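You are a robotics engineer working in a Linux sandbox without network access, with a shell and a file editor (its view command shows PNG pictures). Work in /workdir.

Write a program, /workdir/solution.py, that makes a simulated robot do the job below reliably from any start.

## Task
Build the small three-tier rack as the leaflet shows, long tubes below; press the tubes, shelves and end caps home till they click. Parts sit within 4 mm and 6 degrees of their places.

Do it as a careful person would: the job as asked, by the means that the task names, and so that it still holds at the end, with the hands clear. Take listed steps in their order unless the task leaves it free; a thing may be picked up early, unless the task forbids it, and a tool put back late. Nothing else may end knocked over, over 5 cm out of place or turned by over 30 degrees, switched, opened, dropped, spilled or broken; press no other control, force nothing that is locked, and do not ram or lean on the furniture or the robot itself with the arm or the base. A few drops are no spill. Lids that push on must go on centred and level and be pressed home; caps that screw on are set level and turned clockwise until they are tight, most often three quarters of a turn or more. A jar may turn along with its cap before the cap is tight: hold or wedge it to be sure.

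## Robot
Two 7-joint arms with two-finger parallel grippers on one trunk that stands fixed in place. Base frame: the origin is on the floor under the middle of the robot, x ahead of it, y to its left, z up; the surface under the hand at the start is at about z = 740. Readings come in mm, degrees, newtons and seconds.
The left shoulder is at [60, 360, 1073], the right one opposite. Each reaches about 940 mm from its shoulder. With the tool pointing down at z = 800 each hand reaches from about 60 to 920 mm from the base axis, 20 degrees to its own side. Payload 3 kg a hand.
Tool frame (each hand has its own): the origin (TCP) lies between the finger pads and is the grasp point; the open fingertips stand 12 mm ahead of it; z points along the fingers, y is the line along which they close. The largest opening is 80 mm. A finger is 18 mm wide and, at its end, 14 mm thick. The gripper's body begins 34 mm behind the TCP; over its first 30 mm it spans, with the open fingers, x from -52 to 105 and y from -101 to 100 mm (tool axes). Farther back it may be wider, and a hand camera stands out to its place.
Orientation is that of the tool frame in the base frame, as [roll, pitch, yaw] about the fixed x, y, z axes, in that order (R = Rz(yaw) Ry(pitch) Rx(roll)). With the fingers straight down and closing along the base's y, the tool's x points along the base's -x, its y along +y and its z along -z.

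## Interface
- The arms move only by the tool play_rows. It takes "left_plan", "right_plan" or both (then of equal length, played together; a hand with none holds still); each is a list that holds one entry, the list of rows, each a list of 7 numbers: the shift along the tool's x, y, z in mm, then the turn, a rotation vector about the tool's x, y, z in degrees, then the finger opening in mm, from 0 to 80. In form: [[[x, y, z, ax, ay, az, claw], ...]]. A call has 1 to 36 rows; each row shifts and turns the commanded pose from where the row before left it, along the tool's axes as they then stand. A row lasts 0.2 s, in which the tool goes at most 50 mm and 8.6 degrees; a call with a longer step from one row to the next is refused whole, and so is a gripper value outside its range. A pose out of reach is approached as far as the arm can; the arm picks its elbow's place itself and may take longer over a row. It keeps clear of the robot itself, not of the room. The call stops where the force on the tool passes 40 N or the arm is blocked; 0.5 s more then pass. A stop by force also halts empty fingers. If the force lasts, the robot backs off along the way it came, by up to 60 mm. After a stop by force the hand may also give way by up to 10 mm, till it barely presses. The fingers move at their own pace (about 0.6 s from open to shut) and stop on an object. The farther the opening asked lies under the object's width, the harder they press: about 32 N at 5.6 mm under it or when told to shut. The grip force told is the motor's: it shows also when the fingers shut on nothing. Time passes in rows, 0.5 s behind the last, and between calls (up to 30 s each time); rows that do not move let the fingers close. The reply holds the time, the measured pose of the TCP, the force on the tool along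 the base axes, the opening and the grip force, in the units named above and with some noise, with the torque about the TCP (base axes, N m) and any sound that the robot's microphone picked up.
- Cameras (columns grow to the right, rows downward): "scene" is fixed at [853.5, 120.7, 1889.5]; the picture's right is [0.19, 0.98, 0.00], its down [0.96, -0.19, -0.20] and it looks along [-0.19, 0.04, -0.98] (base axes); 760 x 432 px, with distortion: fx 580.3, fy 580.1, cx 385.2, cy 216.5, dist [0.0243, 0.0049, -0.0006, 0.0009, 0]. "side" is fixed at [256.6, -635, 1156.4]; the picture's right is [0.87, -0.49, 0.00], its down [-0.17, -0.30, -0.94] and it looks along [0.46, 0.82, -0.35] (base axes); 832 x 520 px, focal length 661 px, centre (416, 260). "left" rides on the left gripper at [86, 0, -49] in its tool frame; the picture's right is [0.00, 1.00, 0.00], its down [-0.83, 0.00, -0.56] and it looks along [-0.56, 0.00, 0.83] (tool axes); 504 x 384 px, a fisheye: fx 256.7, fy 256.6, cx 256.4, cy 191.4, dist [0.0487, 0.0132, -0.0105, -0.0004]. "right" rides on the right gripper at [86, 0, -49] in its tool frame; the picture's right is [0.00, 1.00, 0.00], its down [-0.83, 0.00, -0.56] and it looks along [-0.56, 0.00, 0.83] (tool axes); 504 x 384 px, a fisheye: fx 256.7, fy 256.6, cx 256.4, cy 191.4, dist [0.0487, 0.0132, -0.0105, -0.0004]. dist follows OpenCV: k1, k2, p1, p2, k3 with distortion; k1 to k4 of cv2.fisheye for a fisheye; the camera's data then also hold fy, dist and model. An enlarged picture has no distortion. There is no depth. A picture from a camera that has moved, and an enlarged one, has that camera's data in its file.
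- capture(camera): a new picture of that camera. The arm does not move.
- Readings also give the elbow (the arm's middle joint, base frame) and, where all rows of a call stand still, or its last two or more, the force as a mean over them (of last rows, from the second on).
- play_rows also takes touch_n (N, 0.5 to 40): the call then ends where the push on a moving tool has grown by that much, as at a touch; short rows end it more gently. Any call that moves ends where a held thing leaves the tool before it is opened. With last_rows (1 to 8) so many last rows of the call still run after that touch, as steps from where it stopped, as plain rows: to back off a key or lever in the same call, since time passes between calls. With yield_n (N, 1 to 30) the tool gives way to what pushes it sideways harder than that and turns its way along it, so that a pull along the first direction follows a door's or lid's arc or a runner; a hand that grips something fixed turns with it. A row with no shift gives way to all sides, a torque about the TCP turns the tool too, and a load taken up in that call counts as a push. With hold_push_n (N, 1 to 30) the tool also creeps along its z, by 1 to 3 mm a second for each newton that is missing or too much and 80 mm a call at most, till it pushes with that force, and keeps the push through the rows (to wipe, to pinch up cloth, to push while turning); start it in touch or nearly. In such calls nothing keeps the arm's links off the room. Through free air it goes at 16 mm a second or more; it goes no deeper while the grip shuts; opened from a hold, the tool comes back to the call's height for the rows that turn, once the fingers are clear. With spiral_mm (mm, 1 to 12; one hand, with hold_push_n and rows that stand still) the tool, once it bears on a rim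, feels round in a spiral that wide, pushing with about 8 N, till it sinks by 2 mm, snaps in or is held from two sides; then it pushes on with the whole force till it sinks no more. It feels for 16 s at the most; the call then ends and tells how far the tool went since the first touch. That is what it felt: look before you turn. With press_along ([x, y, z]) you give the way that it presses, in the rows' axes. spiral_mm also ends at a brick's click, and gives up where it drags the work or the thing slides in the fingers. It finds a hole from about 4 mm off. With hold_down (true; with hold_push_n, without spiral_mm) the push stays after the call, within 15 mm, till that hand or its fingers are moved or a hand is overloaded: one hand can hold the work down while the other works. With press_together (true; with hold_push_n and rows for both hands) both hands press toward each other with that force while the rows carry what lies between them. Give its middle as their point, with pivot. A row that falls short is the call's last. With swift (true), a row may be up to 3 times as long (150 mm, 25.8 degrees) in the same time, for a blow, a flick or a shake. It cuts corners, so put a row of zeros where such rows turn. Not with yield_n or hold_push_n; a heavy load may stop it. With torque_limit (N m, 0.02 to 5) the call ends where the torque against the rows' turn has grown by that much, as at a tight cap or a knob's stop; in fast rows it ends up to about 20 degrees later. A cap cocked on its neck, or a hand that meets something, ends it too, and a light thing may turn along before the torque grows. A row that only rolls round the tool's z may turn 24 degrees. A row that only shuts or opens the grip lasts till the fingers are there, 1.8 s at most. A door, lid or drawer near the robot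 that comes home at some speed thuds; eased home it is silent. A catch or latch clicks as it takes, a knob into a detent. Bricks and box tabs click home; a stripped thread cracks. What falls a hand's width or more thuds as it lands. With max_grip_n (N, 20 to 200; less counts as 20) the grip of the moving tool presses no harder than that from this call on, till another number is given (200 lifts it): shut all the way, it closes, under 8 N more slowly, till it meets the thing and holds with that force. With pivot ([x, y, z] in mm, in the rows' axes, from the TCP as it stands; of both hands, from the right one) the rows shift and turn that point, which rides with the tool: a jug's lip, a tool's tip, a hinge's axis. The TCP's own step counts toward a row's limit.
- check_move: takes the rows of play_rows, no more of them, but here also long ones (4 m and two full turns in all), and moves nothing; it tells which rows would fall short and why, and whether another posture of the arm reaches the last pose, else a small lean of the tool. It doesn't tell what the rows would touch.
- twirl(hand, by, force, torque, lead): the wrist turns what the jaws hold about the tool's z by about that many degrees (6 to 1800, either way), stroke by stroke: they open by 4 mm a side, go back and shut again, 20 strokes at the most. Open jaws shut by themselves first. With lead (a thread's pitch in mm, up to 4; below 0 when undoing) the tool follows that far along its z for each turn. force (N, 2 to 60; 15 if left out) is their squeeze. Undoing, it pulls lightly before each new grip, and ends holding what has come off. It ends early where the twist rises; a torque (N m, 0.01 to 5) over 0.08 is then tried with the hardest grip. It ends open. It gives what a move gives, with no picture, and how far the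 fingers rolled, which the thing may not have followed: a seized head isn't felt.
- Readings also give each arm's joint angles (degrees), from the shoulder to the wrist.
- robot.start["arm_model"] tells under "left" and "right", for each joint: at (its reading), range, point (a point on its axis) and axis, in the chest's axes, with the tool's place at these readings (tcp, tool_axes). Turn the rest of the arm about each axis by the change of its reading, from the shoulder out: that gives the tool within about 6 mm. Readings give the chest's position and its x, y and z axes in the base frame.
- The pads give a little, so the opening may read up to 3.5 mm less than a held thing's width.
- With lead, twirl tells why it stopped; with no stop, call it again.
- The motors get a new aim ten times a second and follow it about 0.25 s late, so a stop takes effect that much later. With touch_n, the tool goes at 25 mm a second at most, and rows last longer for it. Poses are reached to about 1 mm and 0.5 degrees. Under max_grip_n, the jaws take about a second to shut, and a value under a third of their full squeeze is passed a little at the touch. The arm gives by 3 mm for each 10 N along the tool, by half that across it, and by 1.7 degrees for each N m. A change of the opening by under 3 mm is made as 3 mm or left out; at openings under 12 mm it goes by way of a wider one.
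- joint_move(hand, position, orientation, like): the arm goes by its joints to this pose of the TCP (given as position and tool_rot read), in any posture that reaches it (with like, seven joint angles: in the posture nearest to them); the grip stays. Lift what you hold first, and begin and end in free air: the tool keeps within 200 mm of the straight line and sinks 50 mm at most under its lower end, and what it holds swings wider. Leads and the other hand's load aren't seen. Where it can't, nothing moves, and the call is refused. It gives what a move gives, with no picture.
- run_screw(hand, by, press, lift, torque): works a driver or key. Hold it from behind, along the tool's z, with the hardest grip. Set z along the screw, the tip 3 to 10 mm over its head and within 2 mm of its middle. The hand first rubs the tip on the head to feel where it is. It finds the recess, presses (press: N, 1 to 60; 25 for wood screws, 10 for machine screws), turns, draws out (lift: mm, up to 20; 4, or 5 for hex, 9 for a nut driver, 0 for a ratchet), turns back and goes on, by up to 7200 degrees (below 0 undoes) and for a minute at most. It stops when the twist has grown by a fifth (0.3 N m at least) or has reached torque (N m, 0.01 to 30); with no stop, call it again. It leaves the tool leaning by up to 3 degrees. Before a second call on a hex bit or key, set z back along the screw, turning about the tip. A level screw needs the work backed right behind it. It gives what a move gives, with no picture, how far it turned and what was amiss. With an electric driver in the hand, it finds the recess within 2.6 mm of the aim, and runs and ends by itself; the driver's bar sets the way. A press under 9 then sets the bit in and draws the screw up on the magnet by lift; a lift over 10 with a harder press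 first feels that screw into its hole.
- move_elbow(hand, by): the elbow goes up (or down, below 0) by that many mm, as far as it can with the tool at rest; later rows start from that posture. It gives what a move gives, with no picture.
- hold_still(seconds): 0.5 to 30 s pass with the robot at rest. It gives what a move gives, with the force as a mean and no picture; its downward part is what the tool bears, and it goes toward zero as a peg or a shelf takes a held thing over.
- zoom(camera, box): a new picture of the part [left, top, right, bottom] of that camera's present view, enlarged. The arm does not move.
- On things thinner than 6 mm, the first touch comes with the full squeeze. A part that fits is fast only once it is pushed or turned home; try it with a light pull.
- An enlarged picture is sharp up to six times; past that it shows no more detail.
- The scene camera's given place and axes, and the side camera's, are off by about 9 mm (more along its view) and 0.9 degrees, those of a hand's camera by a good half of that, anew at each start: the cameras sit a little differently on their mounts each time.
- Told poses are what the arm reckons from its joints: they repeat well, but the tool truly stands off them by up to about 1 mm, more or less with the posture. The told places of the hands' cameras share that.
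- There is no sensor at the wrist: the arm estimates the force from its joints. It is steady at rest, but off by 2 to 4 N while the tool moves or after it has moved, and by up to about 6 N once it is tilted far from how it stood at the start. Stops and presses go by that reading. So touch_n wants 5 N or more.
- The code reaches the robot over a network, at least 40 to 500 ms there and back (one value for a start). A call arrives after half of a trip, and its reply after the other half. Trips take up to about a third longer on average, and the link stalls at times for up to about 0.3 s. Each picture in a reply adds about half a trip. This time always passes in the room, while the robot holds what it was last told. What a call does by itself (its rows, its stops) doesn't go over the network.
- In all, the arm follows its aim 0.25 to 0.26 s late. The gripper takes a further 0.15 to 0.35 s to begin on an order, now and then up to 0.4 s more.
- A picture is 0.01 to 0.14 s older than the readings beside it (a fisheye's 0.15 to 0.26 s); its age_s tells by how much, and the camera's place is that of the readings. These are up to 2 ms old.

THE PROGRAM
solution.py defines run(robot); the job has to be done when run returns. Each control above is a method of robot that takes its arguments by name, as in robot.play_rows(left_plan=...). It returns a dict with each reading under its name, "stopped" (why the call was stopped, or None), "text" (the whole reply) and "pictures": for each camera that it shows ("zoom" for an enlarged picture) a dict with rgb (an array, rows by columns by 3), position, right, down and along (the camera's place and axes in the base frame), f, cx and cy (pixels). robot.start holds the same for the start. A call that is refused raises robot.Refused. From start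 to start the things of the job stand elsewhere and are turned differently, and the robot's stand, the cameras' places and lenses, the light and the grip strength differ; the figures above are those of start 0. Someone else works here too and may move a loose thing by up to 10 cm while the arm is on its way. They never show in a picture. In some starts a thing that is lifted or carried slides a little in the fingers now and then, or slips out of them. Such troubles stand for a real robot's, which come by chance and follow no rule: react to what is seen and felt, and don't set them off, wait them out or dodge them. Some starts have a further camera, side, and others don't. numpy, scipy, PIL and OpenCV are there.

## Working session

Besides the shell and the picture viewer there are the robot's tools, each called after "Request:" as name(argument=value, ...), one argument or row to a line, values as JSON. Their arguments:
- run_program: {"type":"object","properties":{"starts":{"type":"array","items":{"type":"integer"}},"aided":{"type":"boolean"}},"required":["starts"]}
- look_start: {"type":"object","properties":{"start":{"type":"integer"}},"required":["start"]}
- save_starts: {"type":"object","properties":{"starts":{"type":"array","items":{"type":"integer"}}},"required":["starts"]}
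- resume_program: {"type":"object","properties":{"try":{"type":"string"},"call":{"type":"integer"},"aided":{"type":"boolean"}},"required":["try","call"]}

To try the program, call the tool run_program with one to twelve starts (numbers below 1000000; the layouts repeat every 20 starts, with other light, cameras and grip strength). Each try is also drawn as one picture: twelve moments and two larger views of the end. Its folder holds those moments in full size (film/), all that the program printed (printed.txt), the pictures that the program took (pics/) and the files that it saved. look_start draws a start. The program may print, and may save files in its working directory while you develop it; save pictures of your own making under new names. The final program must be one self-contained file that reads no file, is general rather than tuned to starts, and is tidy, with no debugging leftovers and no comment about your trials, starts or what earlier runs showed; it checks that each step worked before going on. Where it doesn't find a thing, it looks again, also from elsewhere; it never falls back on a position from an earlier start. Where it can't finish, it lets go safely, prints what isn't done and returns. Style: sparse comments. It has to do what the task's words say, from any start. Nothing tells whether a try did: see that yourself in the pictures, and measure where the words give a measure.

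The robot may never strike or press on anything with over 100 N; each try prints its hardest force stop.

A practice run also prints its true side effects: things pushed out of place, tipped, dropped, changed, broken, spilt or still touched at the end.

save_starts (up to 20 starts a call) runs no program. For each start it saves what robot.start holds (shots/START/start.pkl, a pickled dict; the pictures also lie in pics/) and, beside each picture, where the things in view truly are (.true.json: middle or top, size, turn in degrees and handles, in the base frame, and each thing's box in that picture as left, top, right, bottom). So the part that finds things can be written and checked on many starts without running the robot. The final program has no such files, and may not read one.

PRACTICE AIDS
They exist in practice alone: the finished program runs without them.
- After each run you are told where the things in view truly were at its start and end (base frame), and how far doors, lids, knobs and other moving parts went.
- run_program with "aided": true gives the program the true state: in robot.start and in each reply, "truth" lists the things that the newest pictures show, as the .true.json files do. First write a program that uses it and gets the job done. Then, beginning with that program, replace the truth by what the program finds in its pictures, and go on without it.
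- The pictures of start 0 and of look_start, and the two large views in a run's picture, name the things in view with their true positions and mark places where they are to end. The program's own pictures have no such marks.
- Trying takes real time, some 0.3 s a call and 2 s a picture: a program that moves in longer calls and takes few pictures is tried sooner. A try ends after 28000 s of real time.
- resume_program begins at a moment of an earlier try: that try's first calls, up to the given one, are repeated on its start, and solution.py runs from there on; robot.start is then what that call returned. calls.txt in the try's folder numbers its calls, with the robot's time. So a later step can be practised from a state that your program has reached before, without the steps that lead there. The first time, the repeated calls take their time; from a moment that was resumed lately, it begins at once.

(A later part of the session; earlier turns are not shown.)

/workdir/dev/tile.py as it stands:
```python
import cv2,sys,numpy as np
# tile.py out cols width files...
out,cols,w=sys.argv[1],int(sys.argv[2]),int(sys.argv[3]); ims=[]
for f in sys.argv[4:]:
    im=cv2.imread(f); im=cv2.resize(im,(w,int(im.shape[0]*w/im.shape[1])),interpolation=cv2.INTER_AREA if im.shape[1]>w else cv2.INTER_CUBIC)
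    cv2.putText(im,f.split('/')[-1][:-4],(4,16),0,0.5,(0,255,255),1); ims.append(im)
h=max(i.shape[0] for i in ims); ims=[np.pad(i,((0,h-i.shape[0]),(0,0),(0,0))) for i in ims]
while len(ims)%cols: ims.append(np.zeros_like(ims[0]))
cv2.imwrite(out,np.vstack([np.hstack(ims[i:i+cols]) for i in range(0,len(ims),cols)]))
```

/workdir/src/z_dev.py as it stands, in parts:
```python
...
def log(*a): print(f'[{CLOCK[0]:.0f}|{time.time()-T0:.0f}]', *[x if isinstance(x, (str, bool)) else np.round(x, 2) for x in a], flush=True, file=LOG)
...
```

Request:
run_program(
  starts=[60,61,68,73],
  aided=true,
)

```text
start 60: the program ran to its end; ended at 802 s after 457 calls; force stops 0; side effects: none; picture: runs/028_start60/film.png
truly, at the start (base frame, mm): black rack shelf middle [721.0, 151.0, 759.0], turned -2.0 degrees; stiff side panel middle [493.0, -151.0, 766.0], turned -4.0 degrees; stiff side panel middle [591.0, -214.0, 766.0], turned -118.0 degrees; stiff side panel middle [682.0, -13.0, 766.0], turned -25.0 degrees; stiff side panel middle [645.0, -143.0, 766.0], turned 96.0 degrees; long rack tube middle [832.0, 13.0, 807.0], turned -85.0 degrees; long rack tube middle [836.0, -34.0, 807.0], turned -85.0 degrees; long rack tube middle [840.0, -82.0, 807.0], turned -85.0 degrees; long rack tube middle [844.0, -130.0, 807.0], turned -85.0 degrees; blue rack shelf middle [792.0, 553.0, 759.0], turned -85.0 degrees; short rack tube middle [784.0, 10.0, 790.0], turned -85.0 degrees; short rack tube middle [788.0, -38.0, 790.0], turned -85.0 degrees; short rack tube middle [792.0, -86.0, 790.0], turned -85.0 degrees; short rack tube middle [796.0, -134.0, 790.0], turned -85.0 degrees; red rack shelf middle [577.0, 608.0, 759.0], turned 128.0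 degrees; end cap middle [553.0, 343.0, 750.0], turned 179.0 degrees
truly, at the end (base frame, mm): black rack shelf middle [524.0, 55.0, 759.0], turned -91.0 degrees; stiff side panel middle [523.0, -49.0, 939.0], turned -90.0 degrees; stiff side panel middle [524.0, 161.0, 939.0], turned -90.0 degrees; stiff side panel middle [526.0, 161.0, 804.0], turned 89.0 degrees; stiff side panel middle [522.0, -49.0, 804.0], turned 90.0 degrees; long rack tube middle [577.0, 160.0, 827.0], turned -81.0 degrees; long rack tube middle [471.0, -49.0, 827.0], turned -70.0 degrees; long rack tube middle [575.0, -50.0, 827.0], turned -100.0 degrees; long rack tube middle [473.0, 161.0, 827.0], turned -81.0 degrees; blue rack shelf middle [524.0, 55.0, 894.0], turned -90.0 degrees; short rack tube middle [473.0, 161.0, 944.0], turned -71.0 degrees; short rack tube middle [471.0, -49.0, 944.0], turned -70.0 degrees; short rack tube middle [575.0, -50.0, 944.0], turned -101.0 degrees; short rack tube middle [577.0, 160.0, 944.0], turned -91.0 degrees; red rack shelf middle [524.0, 55.0, 994.0], turned 90.0 degrees; end cap middle [553.0, 343.0, 750.0], turned 179.0 degrees
Trouble: the end cap left the fingers
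Trouble: the end cap left the fingers
Trouble: the left arm was stopped: stopped in row 6 (left hand): the arm was blocked (forearm on something outside); the commanded pose is now the measured one
Trouble: the left arm was stopped: stopped in row 6 (left hand): the arm was blocked (forearm on something outside); the commanded pose is now the measured one
Stopped: too many troubles. Not fitted: end cap, end cap, end cap, end cap

start 61: the program ran to its end; ended at 820 s after 431 calls; force stops 0; side effects: none; picture: runs/028_start61/film.png
truly, at the start (base frame, mm): black rack shelf middle [806.0, 126.0, 759.0], turned -89.0 degrees; stiff side panel middle [674.0, 13.0, 766.0], turned -12.0 degrees; stiff side panel middle [661.0, -174.0, 766.0], turned 100.0 degrees; stiff side panel middle [670.0, -294.0, 766.0], turned -179.0 degrees; stiff side panel middle [548.0, -213.0, 766.0], turned -3.0 degrees; long rack tube middle [850.0, -59.0, 807.0], turned -95.0 degrees; long rack tube middle [846.0, -107.0, 807.0], turned -95.0 degrees; long rack tube middle [842.0, -155.0, 807.0], turned -95.0 degrees; long rack tube middle [838.0, -203.0, 807.0], turned -95.0 degrees; blue rack shelf middle [835.0, 408.0, 759.0], turned -91.0 degrees; short rack tube middle [803.0, -55.0, 790.0], turned -95.0 degrees; short rack tube middle [799.0, -103.0, 790.0], turned -95.0 degrees; short rack tube middle [795.0, -151.0, 790.0], turned -95.0 degrees; short rack tube middle [791.0, -199.0, 790.0], turned -95.0 degrees; red rack shelf middle [632.0, 321.0, 759.0], turned 93.0 degrees; end cap middle [710.0, 155.0, 750.0], turned 119.0 degrees
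truly, at the end (base frame, mm): black rack shelf middle [582.0, 63.0, 759.0], turned -91.0 degrees; stiff side panel middle [795.0, -323.0, 766.0], turned -74.0 degrees; stiff side panel middle [598.0, -322.0, 766.0], turned -179.0 degrees; stiff side panel middle [585.0, 169.0, 804.0], turned 89.0 degrees; stiff side panel middle [580.0, -42.0, 804.0], turned -91.0 degrees; long rack tube middle [528.0, -40.0, 827.0], turned -91.0 degrees; long rack tube middle [632.0, -43.0, 827.0], turned -111.0 degrees; long rack tube middle [533.0, 170.0, 827.0], turned -81.0 degrees; long rack tube middle [637.0, 167.0, 827.0], turned -90.0 degrees; blue rack shelf middle [582.0, 63.0, 894.0], turned -91.0 degrees; short rack tube middle [803.0, -55.0, 790.0], turned -95.0 degrees; short rack tube middle [632.0, -43.0, 944.0], turned -98.0 degrees; short rack tube middle [532.0, 170.0, 944.0], turned -91.0 degrees; short rack tube middle [636.0, 167.0, 944.0], turned -100.0 degrees; red rack shelf middle [631.0, 321.0, 759.0], turned 92.0 degrees; end cap middle [777.0, 218.0, 750.0], turned 169.0 degrees
Trouble: something is under the end cap
Trouble: the right arm fell short
Trouble: the short tube isn't where it was
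Trouble: the short tube isn't where it was
Trouble: the short tube isn't where it was
Stopped: too many troubles. Not fitted: short tube, short tube, side panel, side panel, red shelf, end cap, end cap, end cap, end cap

start 68: the program ran to its end; ended at 752 s after 444 calls; force stops 0; side effects: none; picture: runs/028_start68/film.png
truly, at the start (base frame, mm): black rack shelf middle [760.0, 138.0, 759.0], turned -97.0 degrees; stiff side panel middle [504.0, -229.0, 766.0], turned -13.0 degrees; stiff side panel middle [633.0, -305.0, 766.0], turned 109.0 degrees; stiff side panel middle [682.0, -61.0, 766.0], turned 179.0 degrees; stiff side panel middle [518.0, -84.0, 766.0], turned -176.0 degrees; long rack tube middle [835.0, -92.0, 807.0], turned -82.0 degrees; long rack tube middle [842.0, -140.0, 807.0], turned -82.0 degrees; long rack tube middle [848.0, -187.0, 807.0], turned -82.0 degrees; long rack tube middle [855.0, -235.0, 807.0], turned -82.0 degrees; blue rack shelf middle [763.0, 460.0, 759.0], turned -112.0 degrees; short rack tube middle [788.0, -99.0, 790.0], turned -82.0 degrees; short rack tube middle [794.0, -146.0, 790.0], turned -82.0 degrees; short rack tube middle [801.0, -194.0, 790.0], turned -82.0 degrees; short rack tube middle [807.0, -241.0, 790.0], turned -82.0 degrees; red rack shelf middle [543.0, 474.0, 759.0], turned -86.0 degrees; end cap middle [545.0, 311.0, 750.0], turned 164.0 degrees
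truly, at the end (base frame, mm): black rack shelf middle [546.0, 18.0, 759.0], turned -90.0 degrees; stiff side panel middle [545.0, -86.0, 804.0], turned -90.0 degrees; stiff side panel middle [633.0, -305.0, 766.0], turned 109.0 degrees; stiff side panel middle [546.0, 122.0, 804.0], turned -90.0 degrees; stiff side panel middle [706.0, 308.0, 766.0], turned -105.0 degrees; long rack tube middle [494.0, -87.0, 827.0], turned -70.0 degrees; long rack tube middle [598.0, -87.0, 827.0], turned -100.0 degrees; long rack tube middle [495.0, 123.0, 827.0], turned -80.0 degrees; long rack tube middle [599.0, 123.0, 827.0], turned -90.0 degrees; blue rack shelf middle [546.0, 18.0, 894.0], turned -90.0 degrees; short rack tube middle [494.0, -87.0, 944.0], turned -70.0 degrees; short rack tube middle [598.0, -87.0, 944.0], turned -111.0 degrees; short rack tube middle [495.0, 123.0, 944.0], turned -91.0 degrees; short rack tube middle [599.0, 123.0, 944.0], turned -101.0 degrees; red rack shelf middle [543.0, 474.0, 759.0], turned -86.0 degrees; end cap middle [545.0, 311.0, 750.0], turned 164.0 degrees
Trouble: the blue shelf isn't where it was
Trouble: the side panel isn't where it was
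Trouble: the side panel isn't where it was
Trouble: the side panel isn't where it was
Trouble: the side panel isn't where it was
Stopped: too many troubles. Not fitted: side panel, side panel, red shelf, end cap, end cap, end cap, end cap

start 73: the program ran to its end; ended at 1057 s after 561 calls; force stops 0; side effects: none; picture: runs/028_start73/film.png
truly, at the start (base frame, mm): black rack shelf middle [666.0, 203.0, 759.0], turned -100.0 degrees; stiff side panel middle [519.0, 10.0, 766.0], turned 179.0 degrees; stiff side panel middle [420.0, -131.0, 766.0], turned 153.0 degrees; stiff side panel middle [533.0, -93.0, 766.0], turned 85.0 degrees; stiff side panel middle [431.0, -280.0, 766.0], turned 65.0 degrees; long rack tube middle [707.0, -82.0, 807.0], turned -88.0 degrees; long rack tube middle [709.0, -130.0, 807.0], turned -88.0 degrees; long rack tube middle [711.0, -178.0, 807.0], turned -88.0 degrees; long rack tube middle [712.0, -226.0, 807.0], turned -88.0 degrees; blue rack shelf middle [735.0, 476.0, 759.0], turned 161.0 degrees; short rack tube middle [659.0, -84.0, 790.0], turned -88.0 degrees; short rack tube middle [661.0, -132.0, 790.0], turned -88.0 degrees; short rack tube middle [663.0, -180.0, 790.0], turned -88.0 degrees; short rack tube middle [664.0, -228.0, 790.0], turned -88.0 degrees; red rack shelf middle [456.0, 476.0, 759.0], turned -102.0 degrees; end cap middle [532.0, 171.0, 750.0], turned -34.0 degrees
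truly, at the end (base frame, mm): black rack shelf middle [488.0, -49.0, 759.0], turned -91.0 degrees; stiff side panel middle [488.0, 56.0, 939.0], turned -91.0 degrees; stiff side panel middle [486.0, -153.0, 939.0], turned 89.0 degrees; stiff side panel middle [489.0, 56.0, 804.0], turned 90.0 degrees; stiff side panel middle [486.0, -154.0, 804.0], turned 89.0 degrees; long rack tube middle [541.0, 55.0, 827.0], turned -102.0 degrees; long rack tube middle [437.0, 57.0, 827.0], turned -102.0 degrees; long rack tube middle [538.0, -155.0, 827.0], turned -111.0 degrees; long rack tube middle [434.0, -153.0, 827.0], turned -70.0 degrees; blue rack shelf middle [488.0, -49.0, 894.0], turned 89.0 degrees; short rack tube middle [434.0, -153.0, 944.0], turned -91.0 degrees; short rack tube middle [538.0, -155.0, 944.0], turned -20.0 degrees; short rack tube middle [437.0, 57.0, 944.0], turned 9.0 degrees; short rack tube middle [541.0, 55.0, 944.0], turned -101.0 degrees; red rack shelf middle [488.0, -49.0, 994.0], turned 89.0 degrees; end cap middle [539.0, -155.0, 1018.0], turned -43.0 degrees
Trouble: the long tube isn't where it was
Trouble: the side panel isn't where it was
Trouble: the end cap won't go onto its seat
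The rack is built.
```

```bash
cd /workdir; cat > dev/lg.sh <<'EOF'
#!/bin/bash
# lg.sh run pattern before after
grep -vE 'large|panel \[|\] cap \[|tubes|mount|straight' /workdir/runs/$1/log.txt | grep -E -B${3:-8} -A${4:-1} "${2:-TROUBLE}" | cut -c1-${5:-210}
EOF
chmod +x dev/lg.sh; dev/lg.sh 028_start60 TROUBLE 6 2
```

```text
[619|504] pressed True 0.8 [-0.7  1.3  3.7]
[620|505] DONE red shelf 4
[620|505] PICK end cap left [636.51 327.79] 0.49 0.0 0.0  
[626|509]    pic o067_pick
[626|509] seen end cap 0.5 [636.29 328.89 740.04] 0.0 [-0.22  1.09  0.05] T[-83.3  14.1  -0. ] tilt 0/0.0 dyaw -1
[635|514]    .. left [ 596.4  218.9 1047.7] [-0.47 62.72 17.19 -0.09 -0.01 -6.82] [-0.2  0.6 -0.3] 0.0 stopped in row 11 (left hand): the held thing left the tool; the commanded pose is now the {'heard': 'thud'
[635|514] TROUBLE the end cap left the fingers
[670|535]    pic o068_rack
[670|535] rack 0.95 [522.53  55.71 975.03] 90.41 [-1.28  1.08  0.03]
[670|539] WORLD o069 [('tube ', 810, -60), ('end c', 742, 252), ('end c', 510, 433), ('end c', 553, 341), ('end c', 603, 240)]
[670|540] PICK end cap left [742.48 251.9 ] 0.49 -10.0 0.0  
[685|546]    pic o070_pick
[685|546] seen end cap 0.56 [742.59 253.6  740.03] 0.0 [0.12 1.7  0.03] -
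[694|552]    .. left [ 630.7  192.6 1046. ] [-50.66  40.49  19.18  -0.1   -0.4   -0.09] [-1.2  2.6 -0.8] 0.0 stopped in row 10 (left hand): the held thing left the tool; the commanded pose is now the {'heard': 
[694|552] TROUBLE the end cap left the fingers
[727|574]    pic o071_rack
[727|574] rack 0.95 [522.5   55.58 975.03] 90.41 [-0.03 -0.14  0.03]
[727|580] WORLD o072 [('tube ', 810, -61), ('end c', 510, 433), ('end c', 553, 341), ('end c', 624, 215), ('end c', 603, 240)]
[727|582] PICK end cap left [623.88 214.87] 12.88 -80.0 15.0  ASIDE
[745|590]    .. left [627.2 213.8 837.3] [ -8.64   3.09 -25.96  -0.41  -0.7   -0.39] [-1.2  0.6  0.2] 41.7 stopped in row 6 (left hand): the arm was blocked (forearm on something outside); the comm {'the left f
[745|590] TROUBLE the left arm was stopped: stopped in row 6 (left hand): the arm was blocked (forearm on something outside); the commanded pose is now the measured one
[746|591]    .. left [626.8 214.7 876.9] [ 1.03 -0.23  0.12  0.07  0.1  -0.1 ] [-0.1  0.6  1. ] 41.7  {'the left forearm leant on something, up to 7 N': ''} 
[782|616]    pic o073_rack
[782|616] rack 0.94 [522.71  56.1  975.02] 89.98 [0.21 0.52 0.02]
[782|621] WORLD o074 [('tube ', 810, -60), ('end c', 510, 433), ('end c', 553, 341), ('end c', 624, 215), ('end c', 603, 241)]
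[782|622] PICK end cap left [624.  214.6] 13.12 -80.0 15.0  ASIDE
[798|630]    .. left [626.3 214.7 837. ] [ -7.28   2.28 -26.01  -0.15  -0.7   -0.19] [-0.3  1.8  2.2] 41.7 stopped in row 6 (left hand): the arm was blocked (forearm on something outside); the comm {'the left f
[798|630] TROUBLE the left arm was stopped: stopped in row 6 (left hand): the arm was blocked (forearm on something outside); the commanded pose is now the measured one
[802|632]    .. left [ 389.6  388.6 1130.2] [ 0.4 -1.4 -0.2 -0.2  0.  -0.2] [-0.1  1.5  0.3] 41.7  {'the left forearm leant on something, up to 6 N': ''} 
```

```bash
cd /workdir && dev/lg.sh 028_start61 TROUBLE 6 1; echo; dev/lg.sh 028_start68 TROUBLE 4 0
```

```text
[312|266]    pic o023_pick
[312|266] seen end cap 0.59 [710.86 153.9  740.06] 0.0 [ 3.41 -1.08  0.05] T[-0.9  1.1 -0.1] tilt 0/0.0 dyaw -61
[322|272] held end cap 0.17 [-1.09  0.03  0.27  0.01 -0.06 -0.  ] or 0.37 [ 10.4    0.02 -11.89  -0.47  17.11   0.07]
[322|272]    pic o024_held
[322|272]    true T[-10.1   0.1  12.2] tilt 0/17.2 dyaw -60
[326|275]    .. left [791.9 217.8 759.6] [ -4.67  -0.24 -13.4   -0.1    0.31  -0.03] [0.3 0.7 3. ] 23.2 stopped in row 7 (left hand): the force on the tool changed by as much as was asked; the c {'stopped in ro
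[326|275] TROUBLE something is under the end cap
[333|280] held end cap 0.16 [-0.25  0.22  0.    0.03 -0.29 -0.  ] or 0.61 [ 0.7  -0.13 -1.91  0.1  -1.2   0.  ]
--
[637|510] rack 0.74 [591.51  11.03 875.04] 88.03 [-0.07  0.06  0.04]
[637|510] align [-0.09  0.42 40.84 -0.14  0.12 -0.27]
[641|513] short 0.54 [-1.9  0.6  0.3] [-0.02 -0.46 -0.13]
[644|516]    .. right [641.3 -95.7 973.4] [ -2.69  -0.77 -11.43   0.02  -0.3    0.1 ] [-1.2 -3.  18. ] 9.3  {'heard': 'snap'} 
[644|516] press True 0.74 [-1.2 -3.  18. ]
[647|518]    .. right [ 638.8  -95.2 1005.7] [ 2.53  0.79 11.71 -0.    0.4  -0.  ] [-1.   1.4 -0.9] 30.4   
[647|518] TROUBLE the right arm fell short
[685|540]    pic o069_rack
[685|540] rack 0.68 [589.55   7.12 875.44] 89.72 [-1.96 -3.91  0.44]
[685|546] WORLD o070 [('red s', 629, 320), ('tube ', 824, -128), ('short', 808, -54), ('short', 803, -102), ('side ', 791, -323), ('side ', 598, -322), ('end c', 774, 219), ('end c', 554, 489), ('end c', 666, 4
[685|547] PICK short tube right [ 802.66 -101.53] 1.71 34.21 8.0  
[702|555]    pic o071_pick
[702|555] seen short tube 0.24 [ 808.73 -108.81  745.02] 84.21 [ 6.07 -7.29 -0.01] T[-5.7 53.8 -0. ] tilt 0/0.0 dyaw 1
[702|555] TROUBLE the short tube isn't where it was
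[742|580]    pic o072_rack
[742|580] rack 0.61 [581.99  62.53 875.18] 89.48 [-7.56 55.41  0.18]
[742|586] WORLD o073 [('red s', 629, 320), ('tube ', 818, -129), ('short', 835, -203), ('short', 844, -108), ('side ', 791, -323), ('side ', 598, -322), ('end c', 776, 217), ('end c', 666, 489), ('end c', 554, 
[742|586] PICK short tube right [ 834.71 -203.35] 1.44 14.18 8.0  
[759|594]    pic o074_pick
[759|594] seen short tube 0.19 [ 834.54 -201.18  745.  ] 84.18 [-0.17  2.18 -0.01] -
[759|594] TROUBLE the short tube isn't where it was
[798|620]    pic o075_rack
[798|620] rack 0.61 [581.81  62.42 875.25] 89.46 [-0.18 -0.11  0.25]
[798|627] WORLD o076 [('red s', 629, 320), ('tube ', 818, -129), ('short', 801, -55), ('short', 791, -150), ('side ', 791, -323), ('side ', 597, -322), ('end c', 776, 217), ('end c', 554, 489), ('end c', 666, 4
[798|628] PICK short tube right [ 791.3  -150.49] 0.41 14.2 0.0  
[816|635]    pic o077_pick
[816|635] seen short tube 0.24 [ 790.97 -149.4   744.99] 84.2 [-0.32  1.09  0.  ] T[12.  94.4  0. ] tilt 0/0.0 dyaw 1
[816|635] TROUBLE the short tube isn't where it was

[408|349] DONE side panel 12
[408|349] PICK blue shelf left [763.28 458.69] 3.59 -21.21 0.0  
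[413|352]    pic o043_pick
[413|352] seen blue shelf 0.13 [771.43 463.73 740.11] 67.99 [8.14 5.04 0.09] T[74.6 39.3 -0.1] tilt 0/0.0 dyaw 0
[413|352] TROUBLE the blue shelf isn't where it was
--
[590|500] DONE short tube 7
[590|501] PICK side panel left [706.12 307.31] 4.31 -14.55 0.0  
[598|505]    pic o064_pick
[598|505] seen side panel 0.0 [706.12 307.31 739.9 ] 75.45 [0. 0. 0.] T[-0.1  0.7  0.1] tilt 0/0.0 dyaw -0
[598|505] TROUBLE the side panel isn't where it was
--
[635|536] WORLD o066 [('red s', 542, 473), ('tube ', 820, -169), ('side ', 706, 307), ('side ', 705, 307), ('end c', 653, 487), ('end c', 509, 236), ('end c', 617, 216), ('end c', 545, 309)]
[635|536] PICK side panel left [706.05 307.11] 4.37 -14.63 0.0  
[651|542]    pic o067_pick
[651|542] seen side panel 0.0 [706.05 307.11 739.89] 75.37 [0. 0. 0.] T[-0.   0.9  0.1] tilt 0/0.0 dyaw -0
[651|542] TROUBLE the side panel isn't where it was
--
[683|570] WORLD o069 [('red s', 542, 473), ('tube ', 821, -169), ('side ', 706, 307), ('side ', 705, 308), ('end c', 653, 487), ('end c', 509, 236), ('end c', 617, 216), ('end c', 545, 309)]
[683|571] PICK side panel left [705.11 307.62] 4.37 -14.96 0.0  
[700|578]    pic o070_pick
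[700|578] seen side panel 0.0 [705.11 307.62 739.89] 75.04 [0. 0. 0.] T[0.9 0.4 0.1] tilt 0/0.0 dyaw -0
[700|578] TROUBLE the side panel isn't where it was
--
[733|607] WORLD o072 [('red s', 542, 473), ('tube ', 821, -169), ('side ', 706, 307), ('side ', 705, 308), ('end c', 653, 487), ('end c', 508, 235), ('end c', 618, 216), ('end c', 545, 309)]
[733|607] PICK side panel left [705.15 307.58] 4.34 -14.76 0.0  
[748|615]    pic o073_pick
[748|615] seen side panel 0.0 [705.15 307.58 739.9 ] 75.24 [0. 0. 0.] T[0.9 0.4 0.1] tilt 0/0.0 dyaw -0
[748|615] TROUBLE the side panel isn't where it was
```

```bash
cd /workdir && dev/lg.sh 028_start73 TROUBLE 3 0 | head -30; for r in 028_start60 028_start61 028_start68 028_start73; do echo $r; grep -A2 -E '\] held ' runs/$r/log.txt | grep -vE 'pic o|^--' | paste - - | sed -E 's/\[[0-9]+\|[0-9]+\]//g; s/ +/ /g; s/held //' | awk '{print}' | grep -vE 'shelf' | cut -c1-170 | head -24; done
```

```text
[334|277] PICK long tube right [ 707.73 -130.57] 0.32 52.12 0.0  
[338|280]    pic o026_pick
[338|280] seen long tube 0.37 [ 712.17 -124.45  745.01] 92.12 [4.44 6.12 0.01] T[-3.2 -5.5 -0.5] tilt 0/0.0 dyaw -0
[338|280] TROUBLE the long tube isn't where it was
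--
[702|548]    .. right [ 759.6 -321.   872.2] [-2.23  0.56 -1.48  0.4  -0.   -0.24] [ 1.2  0.8 -1. ] 30.2   
[703|549]    pic o064_pick
[703|549] seen side panel 0.0 [ 759.71 -321.58  739.95] 90.56 [2.33 0.   0.  ] T[0.3 0.6 0.1] tilt 0/0.0 dyaw -1
[703|549] TROUBLE the side panel isn't where it was
--
[976|772] align [-0.98  0.23 29.97  0.44  2.77  0.2 ]
[980|776]    .. left [ 436.2   54.3 1027.7] [-0.48 -0.04 -4.47  0.    0.   -0.  ] [-2.  -0.1  2.8] 22.9 stopped in row 4 (left hand): the force on the tool changed by as much as was asked; the c {'stopped in ro
[980|776] short 4.47 [-2.  -0.1  2.8] [-0.01 -0.21  0.19]
[982|777] TROUBLE the end cap won't go onto its seat
028_start60
 end cap 0.44 [ 1.09 -0.52 -1.07 0.11 1.75 -0. ] or 0.53 [ 1.28 -0.52 -1.27 0.09 3.29 -0. ]	 true T[-30.8 -96.9 37.1] tilt 0/3.0 dyaw -31
 side panel 0.4 [ 0.68 -0.23 -0.51 0.55 0.66 -0.56] or 0.6 [ 1.32 -0.47 0.02 -0.04 -0.31 -0.43]	 true T[-0. -0. 0.] tilt 0/0.2 dyaw 1
 end cap 0.6 [ 1.81 -0.29 -1.07 0.08 2.71 0. ] or 0.42 [ 3.56 -0.18 -2.49 -0. 2.2 0. ]	 true -
 long tube 0.97 [-0.39 -0.25 0.97 0.12 -0.85 -0.03] or 0.9 [ 5.02 -0.28 11.75 -0.05 -5.93 0.01]	 true T[ 0.3 0.1 -0.6] tilt 0/0.7 dyaw -0
 long tube 0.72 [-0.58 0.57 -0.13 0.12 -0.07 -0.01] or 0.55 [ 7.82 0.32 -3.25 -0.06 -19.8 -0. ]	 true T[-0.5 -1. 0. ] tilt 0/0.2 dyaw -0
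 long tube 0.85 [ 0.01 0.88 0.07 0.27 0.13 -0.05] or 0.55 [-12.29 0.41 4.88 0.14 -7.95 -0.02]	 true T[-0.1 -0.7 0.1] tilt 0/0.4 dyaw 0
 long tube 0.8 [ 0.02 0.9 0.15 0.27 -0.07 -0.07] or 0.69 [-11.91 0.92 4.51 0.27 7.69 -0.09]	 true T[-0.8 -0.9 0.3] tilt 0/0.2 dyaw 0
 side panel 0.72 [ 0.6 -0.25 0.05 0.34 -0.1 0.13] or 0.73 [ 0.79 -0.27 -0.38 0.33 -0.27 0.11]	 true T[-0.1 0.7 -0.5] tilt 0/0.4 dyaw 0
 side panel 0.62 [-0.05 0.49 -0.43 0.19 0.06 0.08] or 0.59 [-0.33 0.44 -2.01 0.36 -1.98 0.13]	 true T[-0.1 -0.7 0.6] tilt 0/0.4 dyaw 0
 short tube 0.63 [-0.56 0.55 -0.23 -0.08 0.21 -0. ] or 0.57 [ 7.19 0.52 12.35 -0.07 -11.95 -0.01]	 true T[ 0.3 -0.5 0.4] tilt 0/0.2 dyaw -0
 short tube 0.82 [-0.27 -0.49 -0.12 0.31 0.24 -0.02] or 0.78 [-10.15 -0.24 2.85 0.44 8.12 -0.06]	 true T[ 0.4 0.3 -0.1] tilt 0/0.4 dyaw -0
 short tube 0.8 [-0.64 0.78 0.15 -0.01 0.07 0. ] or 0.38 [ 3.52 -0.07 -1.57 -0.01 12.67 0. ]	 true T[ 0.2 -1.4 0.1] tilt 0/0.3 dyaw 0
 short tube 0.85 [-0.5 0.71 -0.17 -0.02 0.17 0. ] or 0.62 [-10.6 0.48 3.1 -0.26 8.02 0.04]	 true T[-0.2 -1. 0.3] tilt 0/0.1 dyaw 0
 side panel 0.69 [ 0.69 0.58 -0.43 -0.01 -0. 0.15] or 0.54 [ 1.21 0.36 -3.67 -0.18 -1.83 0.23]	 true T[ 0. -0.3 -0.1] tilt 0/0.3 dyaw -0
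 side panel 0.68 [-0.53 0.46 -0.44 0.08 0.12 0.3 ] or 0.54 [ 0.98 0.1 -3.25 -0.36 -1.34 0.12]	 true T[-1. -0.8 -0.4] tilt 0/0.1 dyaw -0
028_start61
 side panel 0.66 [-0.53 0.26 0.31 -0.36 -0.34 0.64] or 0.59 [-1.39 0.44 -0.84 0.2 -0.75 0.06]	 true T[ 0.8 -1.6 -0.4] tilt 0/0.7 dyaw 1
 end cap 0.57 [ 2.3 0.08 -1.56 0.17 -1.59 0. ] or 0.53 [ 2.37 0.11 -1.82 -0.01 0.79 -0. ]	 true -
 end cap 0.31 [-1.62 -0.23 0.15 -0.02 -0.11 -0. ] or 0.73 [ 2.18 -0.22 -3.14 0.01 3.88 -0. ]	 true -
 end cap 0.35 [-0.23 0.07 -0.45 0.05 0.36 0. ] or 0.72 [ 2.63 0.14 -2.88 0.05 4.25 -0. ]	 true -
 side panel 0.81 [ 0.82 -0.14 -0.88 -0.52 0.26 0.29] or 0.8 [ 0.82 -0.11 -0.88 -0.53 0.26 0.26]	 true T[ 0.2 -0.7 1.2] tilt 0/0.6 dyaw 0
 end cap 0.17 [-1.09 0.03 0.27 0.01 -0.06 -0. ] or 0.37 [ 10.4 0.02 -11.89 -0.47 17.11 0.07]	 true T[-10.1 0.1 12.2] tilt 0/17.2 dyaw -60
 end cap 0.16 [-0.25 0.22 0. 0.03 -0.29 -0. ] or 0.61 [ 0.7 -0.13 -1.91 0.1 -1.2 0. ]	 true T[ 1.5 -0.1 1.7] tilt 17/18.5 dyaw -62
 long tube 0.96 [ 0.24 -0.29 -0.55 -0.19 0.35 0.01] or 0.96 [-2.34 -0.41 0.7 -0.22 1.61 0.02]	 true T[ 0.8 -1.3 0.4] tilt 0/0.4 dyaw 1
 long tube 0.78 [-0.17 -0.36 -0.07 -0.04 0.45 0.01] or 0.81 [ 0.17 -0.34 0.26 -0.03 0.18 0. ]	 true T[ 1. -0.7 0.2] tilt 1/0.3 dyaw 1
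 long tube 0.9 [-0.27 0.21 -0.39 -0.3 0.72 0.06] or 0.9 [-2.75 0.05 0.69 -0.37 2.16 0.08]	 true T[ 2.1 -0.4 0.5] tilt 1/0.9 dyaw 1
 long tube 0.88 [-0.13 0.05 -0.35 -0.31 0.78 0.06] or 0.88 [-0.12 0.05 -0.35 -0.31 0.78 0.06]	 true T[ 1.9 -0.6 -0.1] tilt 1/0.1 dyaw 1
 long tube 0.79 [ 0.15 -0.06 -0.6 -0.34 0.37 0.08] or 0.45 [-11.99 0.1 4.76 0.14 17.7 -0.06]	 true T[ 1.4 -0.3 0.3] tilt 0/0.4 dyaw 1
 side panel 0.82 [-0.66 0.82 -0.61 0.47 0.04 0.61] or 0.53 [-2.81 0.21 4.31 -0.63 2.35 0.12]	 true T[ 0.2 -1. 0.4] tilt 1/0.4 dyaw 0
 side panel 0.76 [-0.61 0.7 -0.64 0.57 -0.06 0.61] or 0.58 [-2.51 0.37 3.28 -0.33 2.15 0.08]	 true T[ 0.5 -0.8 1.2] tilt 0/0.1 dyaw 1
 side panel 0.8 [-0.97 0.34 -0.7 -0.84 0.08 0.37] or 0.8 [-0.98 0.34 -0.68 -0.84 0.08 0.37]	 true T[ 0.2 -0.7 0.1] tilt 1/0.5 dyaw 1
 side panel 0.8 [-0.82 0.33 -0.34 -0.81 0.03 0.41] or 0.8 [-0.83 0.33 -0.31 -0.81 0.04 0.4 ]	 true T[ 0. -1.4 0.6] tilt 0/0.0 dyaw 1
 short tube 0.91 [-0.28 -0.03 -0.25 -0.3 0.54 0. ] or 0.9 [ 0.65 -0. -0.75 -0.31 0.03 0. ]	 true T[ 1.1 -1.2 -0.3] tilt 0/0.5 dyaw 1
 short tube 0.78 [ 0.14 -0.12 -0.02 -0.07 0.43 0. ] or 0.8 [ 0.14 -0.12 -0.02 -0.07 0.43 0. ]	 true T[ 1.3 -1.5 0.2] tilt 0/0.6 dyaw 1
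 short tube 0.91 [-0.22 -0.04 -0.63 0.02 0.68 -0. ] or 0.67 [-10.37 -0.22 2.85 -0.05 9.85 0.01]	 true T[ 1.1 -0.6 0.9] tilt 1/0.8 dyaw 1
 short tube 0.92 [-0.37 0.04 -0.4 0.08 0.57 -0.01] or 0.77 [-9.99 -0.21 2.85 -0.04 8.2 0.01]	 true T[ 1.1 -1.1 0.7] tilt 1/0.2 dyaw 1
028_start68
 side panel 0.74 [ 0.4 -0.16 0.28 0.33 -0.05 -0.04] or 0.74 [ 0.41 -0.16 0.27 0.33 -0.04 -0.05]	 true T[ 0.1 -0.5 -0.2] tilt 0/0.3 dyaw -0
 end cap 0.5 [ 1.11 0.31 -0.91 -0.11 -1.7 -0. ] or 0.65 [ 1.22 0.38 -1.28 0. 3.19 -0. ]	 true -
 end cap 0.46 [ 1.69 0.26 -0.99 0.01 1.75 0. ] or 0.54 [ 2.87 0.2 -1.71 -0.11 -3.67 -0. ]	 true -
 end cap 0.48 [ 1.41 -0.4 -0.96 -0.02 -1.85 -0. ] or 0.54 [ 1.62 -0.36 -1.36 0.04 3.31 -0. ]	 true T[-9.8 82.5 36.9] tilt 0/2.0 dyaw -26
 side panel 0.72 [ 0.89 -0.31 -0.16 0.08 -0.24 -0.03] or 0.33 [-12.51 0. 3.58 0.28 20.66 -0.07]	 true T[-0.9 -0.3 0.4] tilt 0/0.3 dyaw 0
 long tube 0.77 [-0.3 -0.57 0.15 0.15 -0.11 -0.02] or 0.77 [-0.3 -0.57 0.15 0.15 -0.11 -0.02]	 true T[ 0.1 1.3 -0.6] tilt 0/0.2 dyaw 0
 long tube 0.79 [-0.44 -0.7 0.13 -0.09 -0.01 0.02] or 0.77 [-4.2 -0.7 1.41 -0.07 2.07 0.01]	 true T[-0.2 1.1 -0.5] tilt 1/0.7 dyaw 1
 long tube 0.82 [-0.55 -0.41 0.37 -0.2 0.06 0.03] or 0.76 [-6.81 -0.36 2.58 -0.14 3.59 0.02]	 true T[ 0.7 0.4 -0.5] tilt 0/0.1 dyaw -0
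 long tube 0.76 [ 0.17 -0.48 0.13 0.17 0.25 -0.03] or 0.66 [-4.82 -0.62 1.78 -0.19 8.91 0.06]	 true T[ 0.1 0.6 -0.6] tilt 0/0.4 dyaw -0
 side panel 0.77 [-0.95 -0.23 0.01 0.12 -0.03 -0.03] or 0.77 [-0.91 -0.21 -0.1 0.14 -0.1 -0.04]	 true T[ 0.1 0.5 -0.4] tilt 0/0.4 dyaw 0
 side panel 0.82 [ 0.56 0.19 -0.09 0.35 -0.07 0.07] or 0.84 [ 0.68 0.18 -0.35 0.35 -0.18 0.07]	 true T[-0.2 -0.6 -0.1] tilt 0/0.4 dyaw 0
 short tube 0.8 [-0.41 -0.39 -0.03 -0.04 0.14 -0. ] or 0.43 [ 0.01 -0.18 -1.6 -0.18 -20.19 -0.03]	 true T[ 0.4 0.3 -0.1] tilt 0/0.2 dyaw 0
 short tube 0.85 [-0.72 -0.77 0.31 0.25 0.36 0. ] or 0.48 [-6.85 -0.16 4.34 0.34 18.77 -0.05]	 true T[ 0.3 0.8 -0.9] tilt 0/0.2 dyaw 0
 short tube 0.72 [-0.32 -0.47 -0.01 -0.05 -0.53 -0. ] or 0.63 [ 9.92 -0.19 -4.43 0.25 -18.6 0.04]	 true T[-0.3 0.9 -0.4] tilt 1/0.7 dyaw -0
 short tube 0.89 [-0.08 -0.18 0.48 0.38 0.17 -0.03] or 0.53 [-4.09 -0.3 1.33 0.02 10.32 -0. ]	 true T[ 1.2 0.7 -0.3] tilt 0/0.5 dyaw 0
028_start73
 side panel 0.72 [ 0.2 -0.96 -0.46 -0.01 -0.29 0.08] or 0.0 [-12. 0. -10.5 0. 18. -0. ]	 true T[ 0.4 1.3 -0.3] tilt 0/0.4 dyaw 0
 side panel 0.76 [ 0.5 -0.77 -0.06 0.4 0.03 -0.27] or 0.37 [-1.17 -0.53 2.63 0.18 -0.26 0.08]	 true T[ 0.3 1. -0.2] tilt 1/0.6 dyaw -0
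 side panel 0.76 [ 1.07 0.53 -0.16 -0.11 -0.01 -0.27] or 0.76 [ 1.07 0.52 -0.16 -0.11 -0. -0.26]	 true T[-0.1 0.5 -0.1] tilt 0/0.3 dyaw -0
 end cap 0.5 [ 1.2 0.64 -0.8 -0.02 -1.69 0. ] or 0.65 [ 1.66 0.52 -1.35 -0.03 3.46 0. ]	 true -
 end cap 0.49 [ 1.84 -0.87 -0.34 0.13 0.15 0. ] or 0.53 [ 5.01 -0.24 -12.27 0.61 21.59 -0.11]	 true -
 long tube 0.65 [0.1 0.51 0.04 0.08 0.35 0. ] or 0.41 [-7.48 0.25 6.01 -0.19 11.98 0.02]	 true T[0.6 0.3 0.1] tilt 0/0.2 dyaw 0
 long tube 0.71 [-0.67 0.59 0.1 0.12 0.23 -0. ] or 0.45 [-0.03 0.22 10.5 0.45 6.27 -0.02]	 true T[ 1. 0.4 -0.1] tilt 0/0.3 dyaw 0
 long tube 0.79 [-0.23 0.37 0.05 0.29 0.36 -0. ] or 0.49 [ 0.59 0.19 -1.23 -0.09 -14.83 -0.01]	 true T[ 0.8 -0.1 -0.2] tilt 0/0.5 dyaw -0
 long tube 0.76 [-0.31 0.33 0.04 0.07 0.12 0. ] or 0.76 [-0.31 0.33 0.04 0.06 0.12 0. ]	 true T[-0.3 -0.2 -0. ] tilt 0/0.2 dyaw -0
 side panel 0.7 [-0.13 -1.04 0.22 -0.03 -0. -0.32] or 0.5 [-2.71 -0.55 5.05 0.42 2.64 -0.05]	 true T[ 1.1 0.6 -0.5] tilt 0/0.2 dyaw -0
 side panel 0.73 [-0.93 0.3 -0.46 0.29 -0.07 -0.14] or 0.73 [-0.96 0.3 -0.44 0.31 -0.08 -0.14]	 true T[-0.2 -0. 0.4] tilt 0/0.3 dyaw 0
 short tube 0.63 [-0.16 0.16 0.25 0.05 0.08 -0. ] or 0.38 [-8.54 0.01 5.93 -0.05 20.64 0.01]	 true T[-0. 0. 0.3] tilt 0/0.2 dyaw 0
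 short tube 0.83 [-0.94 0.01 0.05 -0.18 0.1 0. ] or 0.61 [-8.52 0. 5.8 0.03 20.7 -0.01]	 true T[-0. 0.3 0.2] tilt 0/0.1 dyaw 0
 short tube 0.71 [-0.95 0.25 -0.3 0.31 -0.17 0. ] or 0.76 [-1.74 0.32 -0.03 0.36 0.32 0. ]	 true T[0.3 0.5 0.5] tilt 1/0.4 dyaw 0
 short tube 0.81 [ 0.21 0.62 -0.03 0.33 0.48 0.02] or 0.71 [ 7.87 0.2 -2.72 0.1 -3.68 0.01]	 true T[ 0.4 -0.3 0. ] tilt 1/0.4 dyaw -0
 side panel 0.78 [ 0.6 0.14 0.03 -0.17 -0.17 -0.13] or 0.78 [ 0.57 0.15 0.15 -0.17 -0.09 -0.13]	 true T[0.1 0.4 0.5] tilt 0/0.3 dyaw 0
 side panel 0.79 [ 0.29 -0.71 0.19 0.33 0.04 -0.19] or 0.72 [-0.25 -0.69 1.33 0.35 0.74 -0.15]	 true T[ 0.4 0.3 -0.5] tilt 0/0.4 dyaw -1
 end cap 0.5 [ 0.75 0.2 -1.1 -0.05 -0.97 0. ] or 0.64 [ 1.31 0.14 -1.66 -0.05 3.89 0. ]	 true -
 end cap 0.43 [ 0.94 0.21 -0.64 -0.04 -0.65 0. ] or 0.58 [ 1.22 0.22 -1.01 0.04 3.12 -0. ]	 true -
 end cap 0.5 [ 1.01 0.4 -0.99 -0.06 -0.58 0. ] or 0.58 [ 1.39 0.41 -1.41 -0.02 3.24 0. ]	 true -
 end cap 0.48 [ 0.99 0.41 -0.74 -0.08 -0.7 0. ] or 0.57 [ 1.54 0.42 -1.29 -0.02 4.16 0. ]	 true -
 end cap 0.44 [ 0.16 -0.68 -1.08 0.07 0.39 -0. ] or 0.32 [ 5.6 0.22 -5.53 -0.05 20.4 0.01]	 true -
 end cap 0.45 [ 0.03 -0.58 -0.98 0.09 -0.27 -0. ] or 0.54 [-0.22 -0.63 -1.01 0.03 2.73 -0. ]	 true -
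 end cap 0.47 [ 0.01 -0.81 -1.06 0.08 -0.39 -0. ] or 0.33 [ 6.06 0.44 -5.7 -0.2 20.27 0.04]	 true -
```

```bash
cd /workdir && grep -n -B7 -A1 'left the tool' runs/028_start60/calls.txt | cut -c1-260 | head -40; tail -5 runs/028_start60/calls.txt | cut -c1-250; cat runs/028_start60/printed.txt | head -20; ls runs/028_start61/*held.jpg | head -8 | tr '\n' ' '; python3 dev/tile.py v/t.png 4 420 runs/028_start61/o01[4-9]_*.jpg runs/028_start61/o02[0-6]_held.jpg runs/028_start60/o067_pick.jpg
```

```text
453 791.3 s play_rows
454 792.9 s joint_move
455 796.2 s play_rows
456 798.0 s play_rows
457 802.2 s play_rows
Trouble: the end cap left the fingers
Trouble: the end cap left the fingers
Trouble: the left arm was stopped: stopped in row 6 (left hand): the arm was blocked (forearm on something outside); the commanded pose is now the measured one
Trouble: the left arm was stopped: stopped in row 6 (left hand): the arm was blocked (forearm on something outside); the commanded pose is now the measured one
Stopped: too many troubles. Not fitted: end cap, end cap, end cap, end cap
runs/028_start61/o012_held.jpg runs/028_start61/o014_held.jpg runs/028_start61/o016_held.jpg runs/028_start61/o018_held.jpg runs/028_start61/o020_held.jpg runs/028_start61/o022_held.jpg runs/028_start61/o024_held.jpg runs/028_start61/o025_held.jpg 
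```

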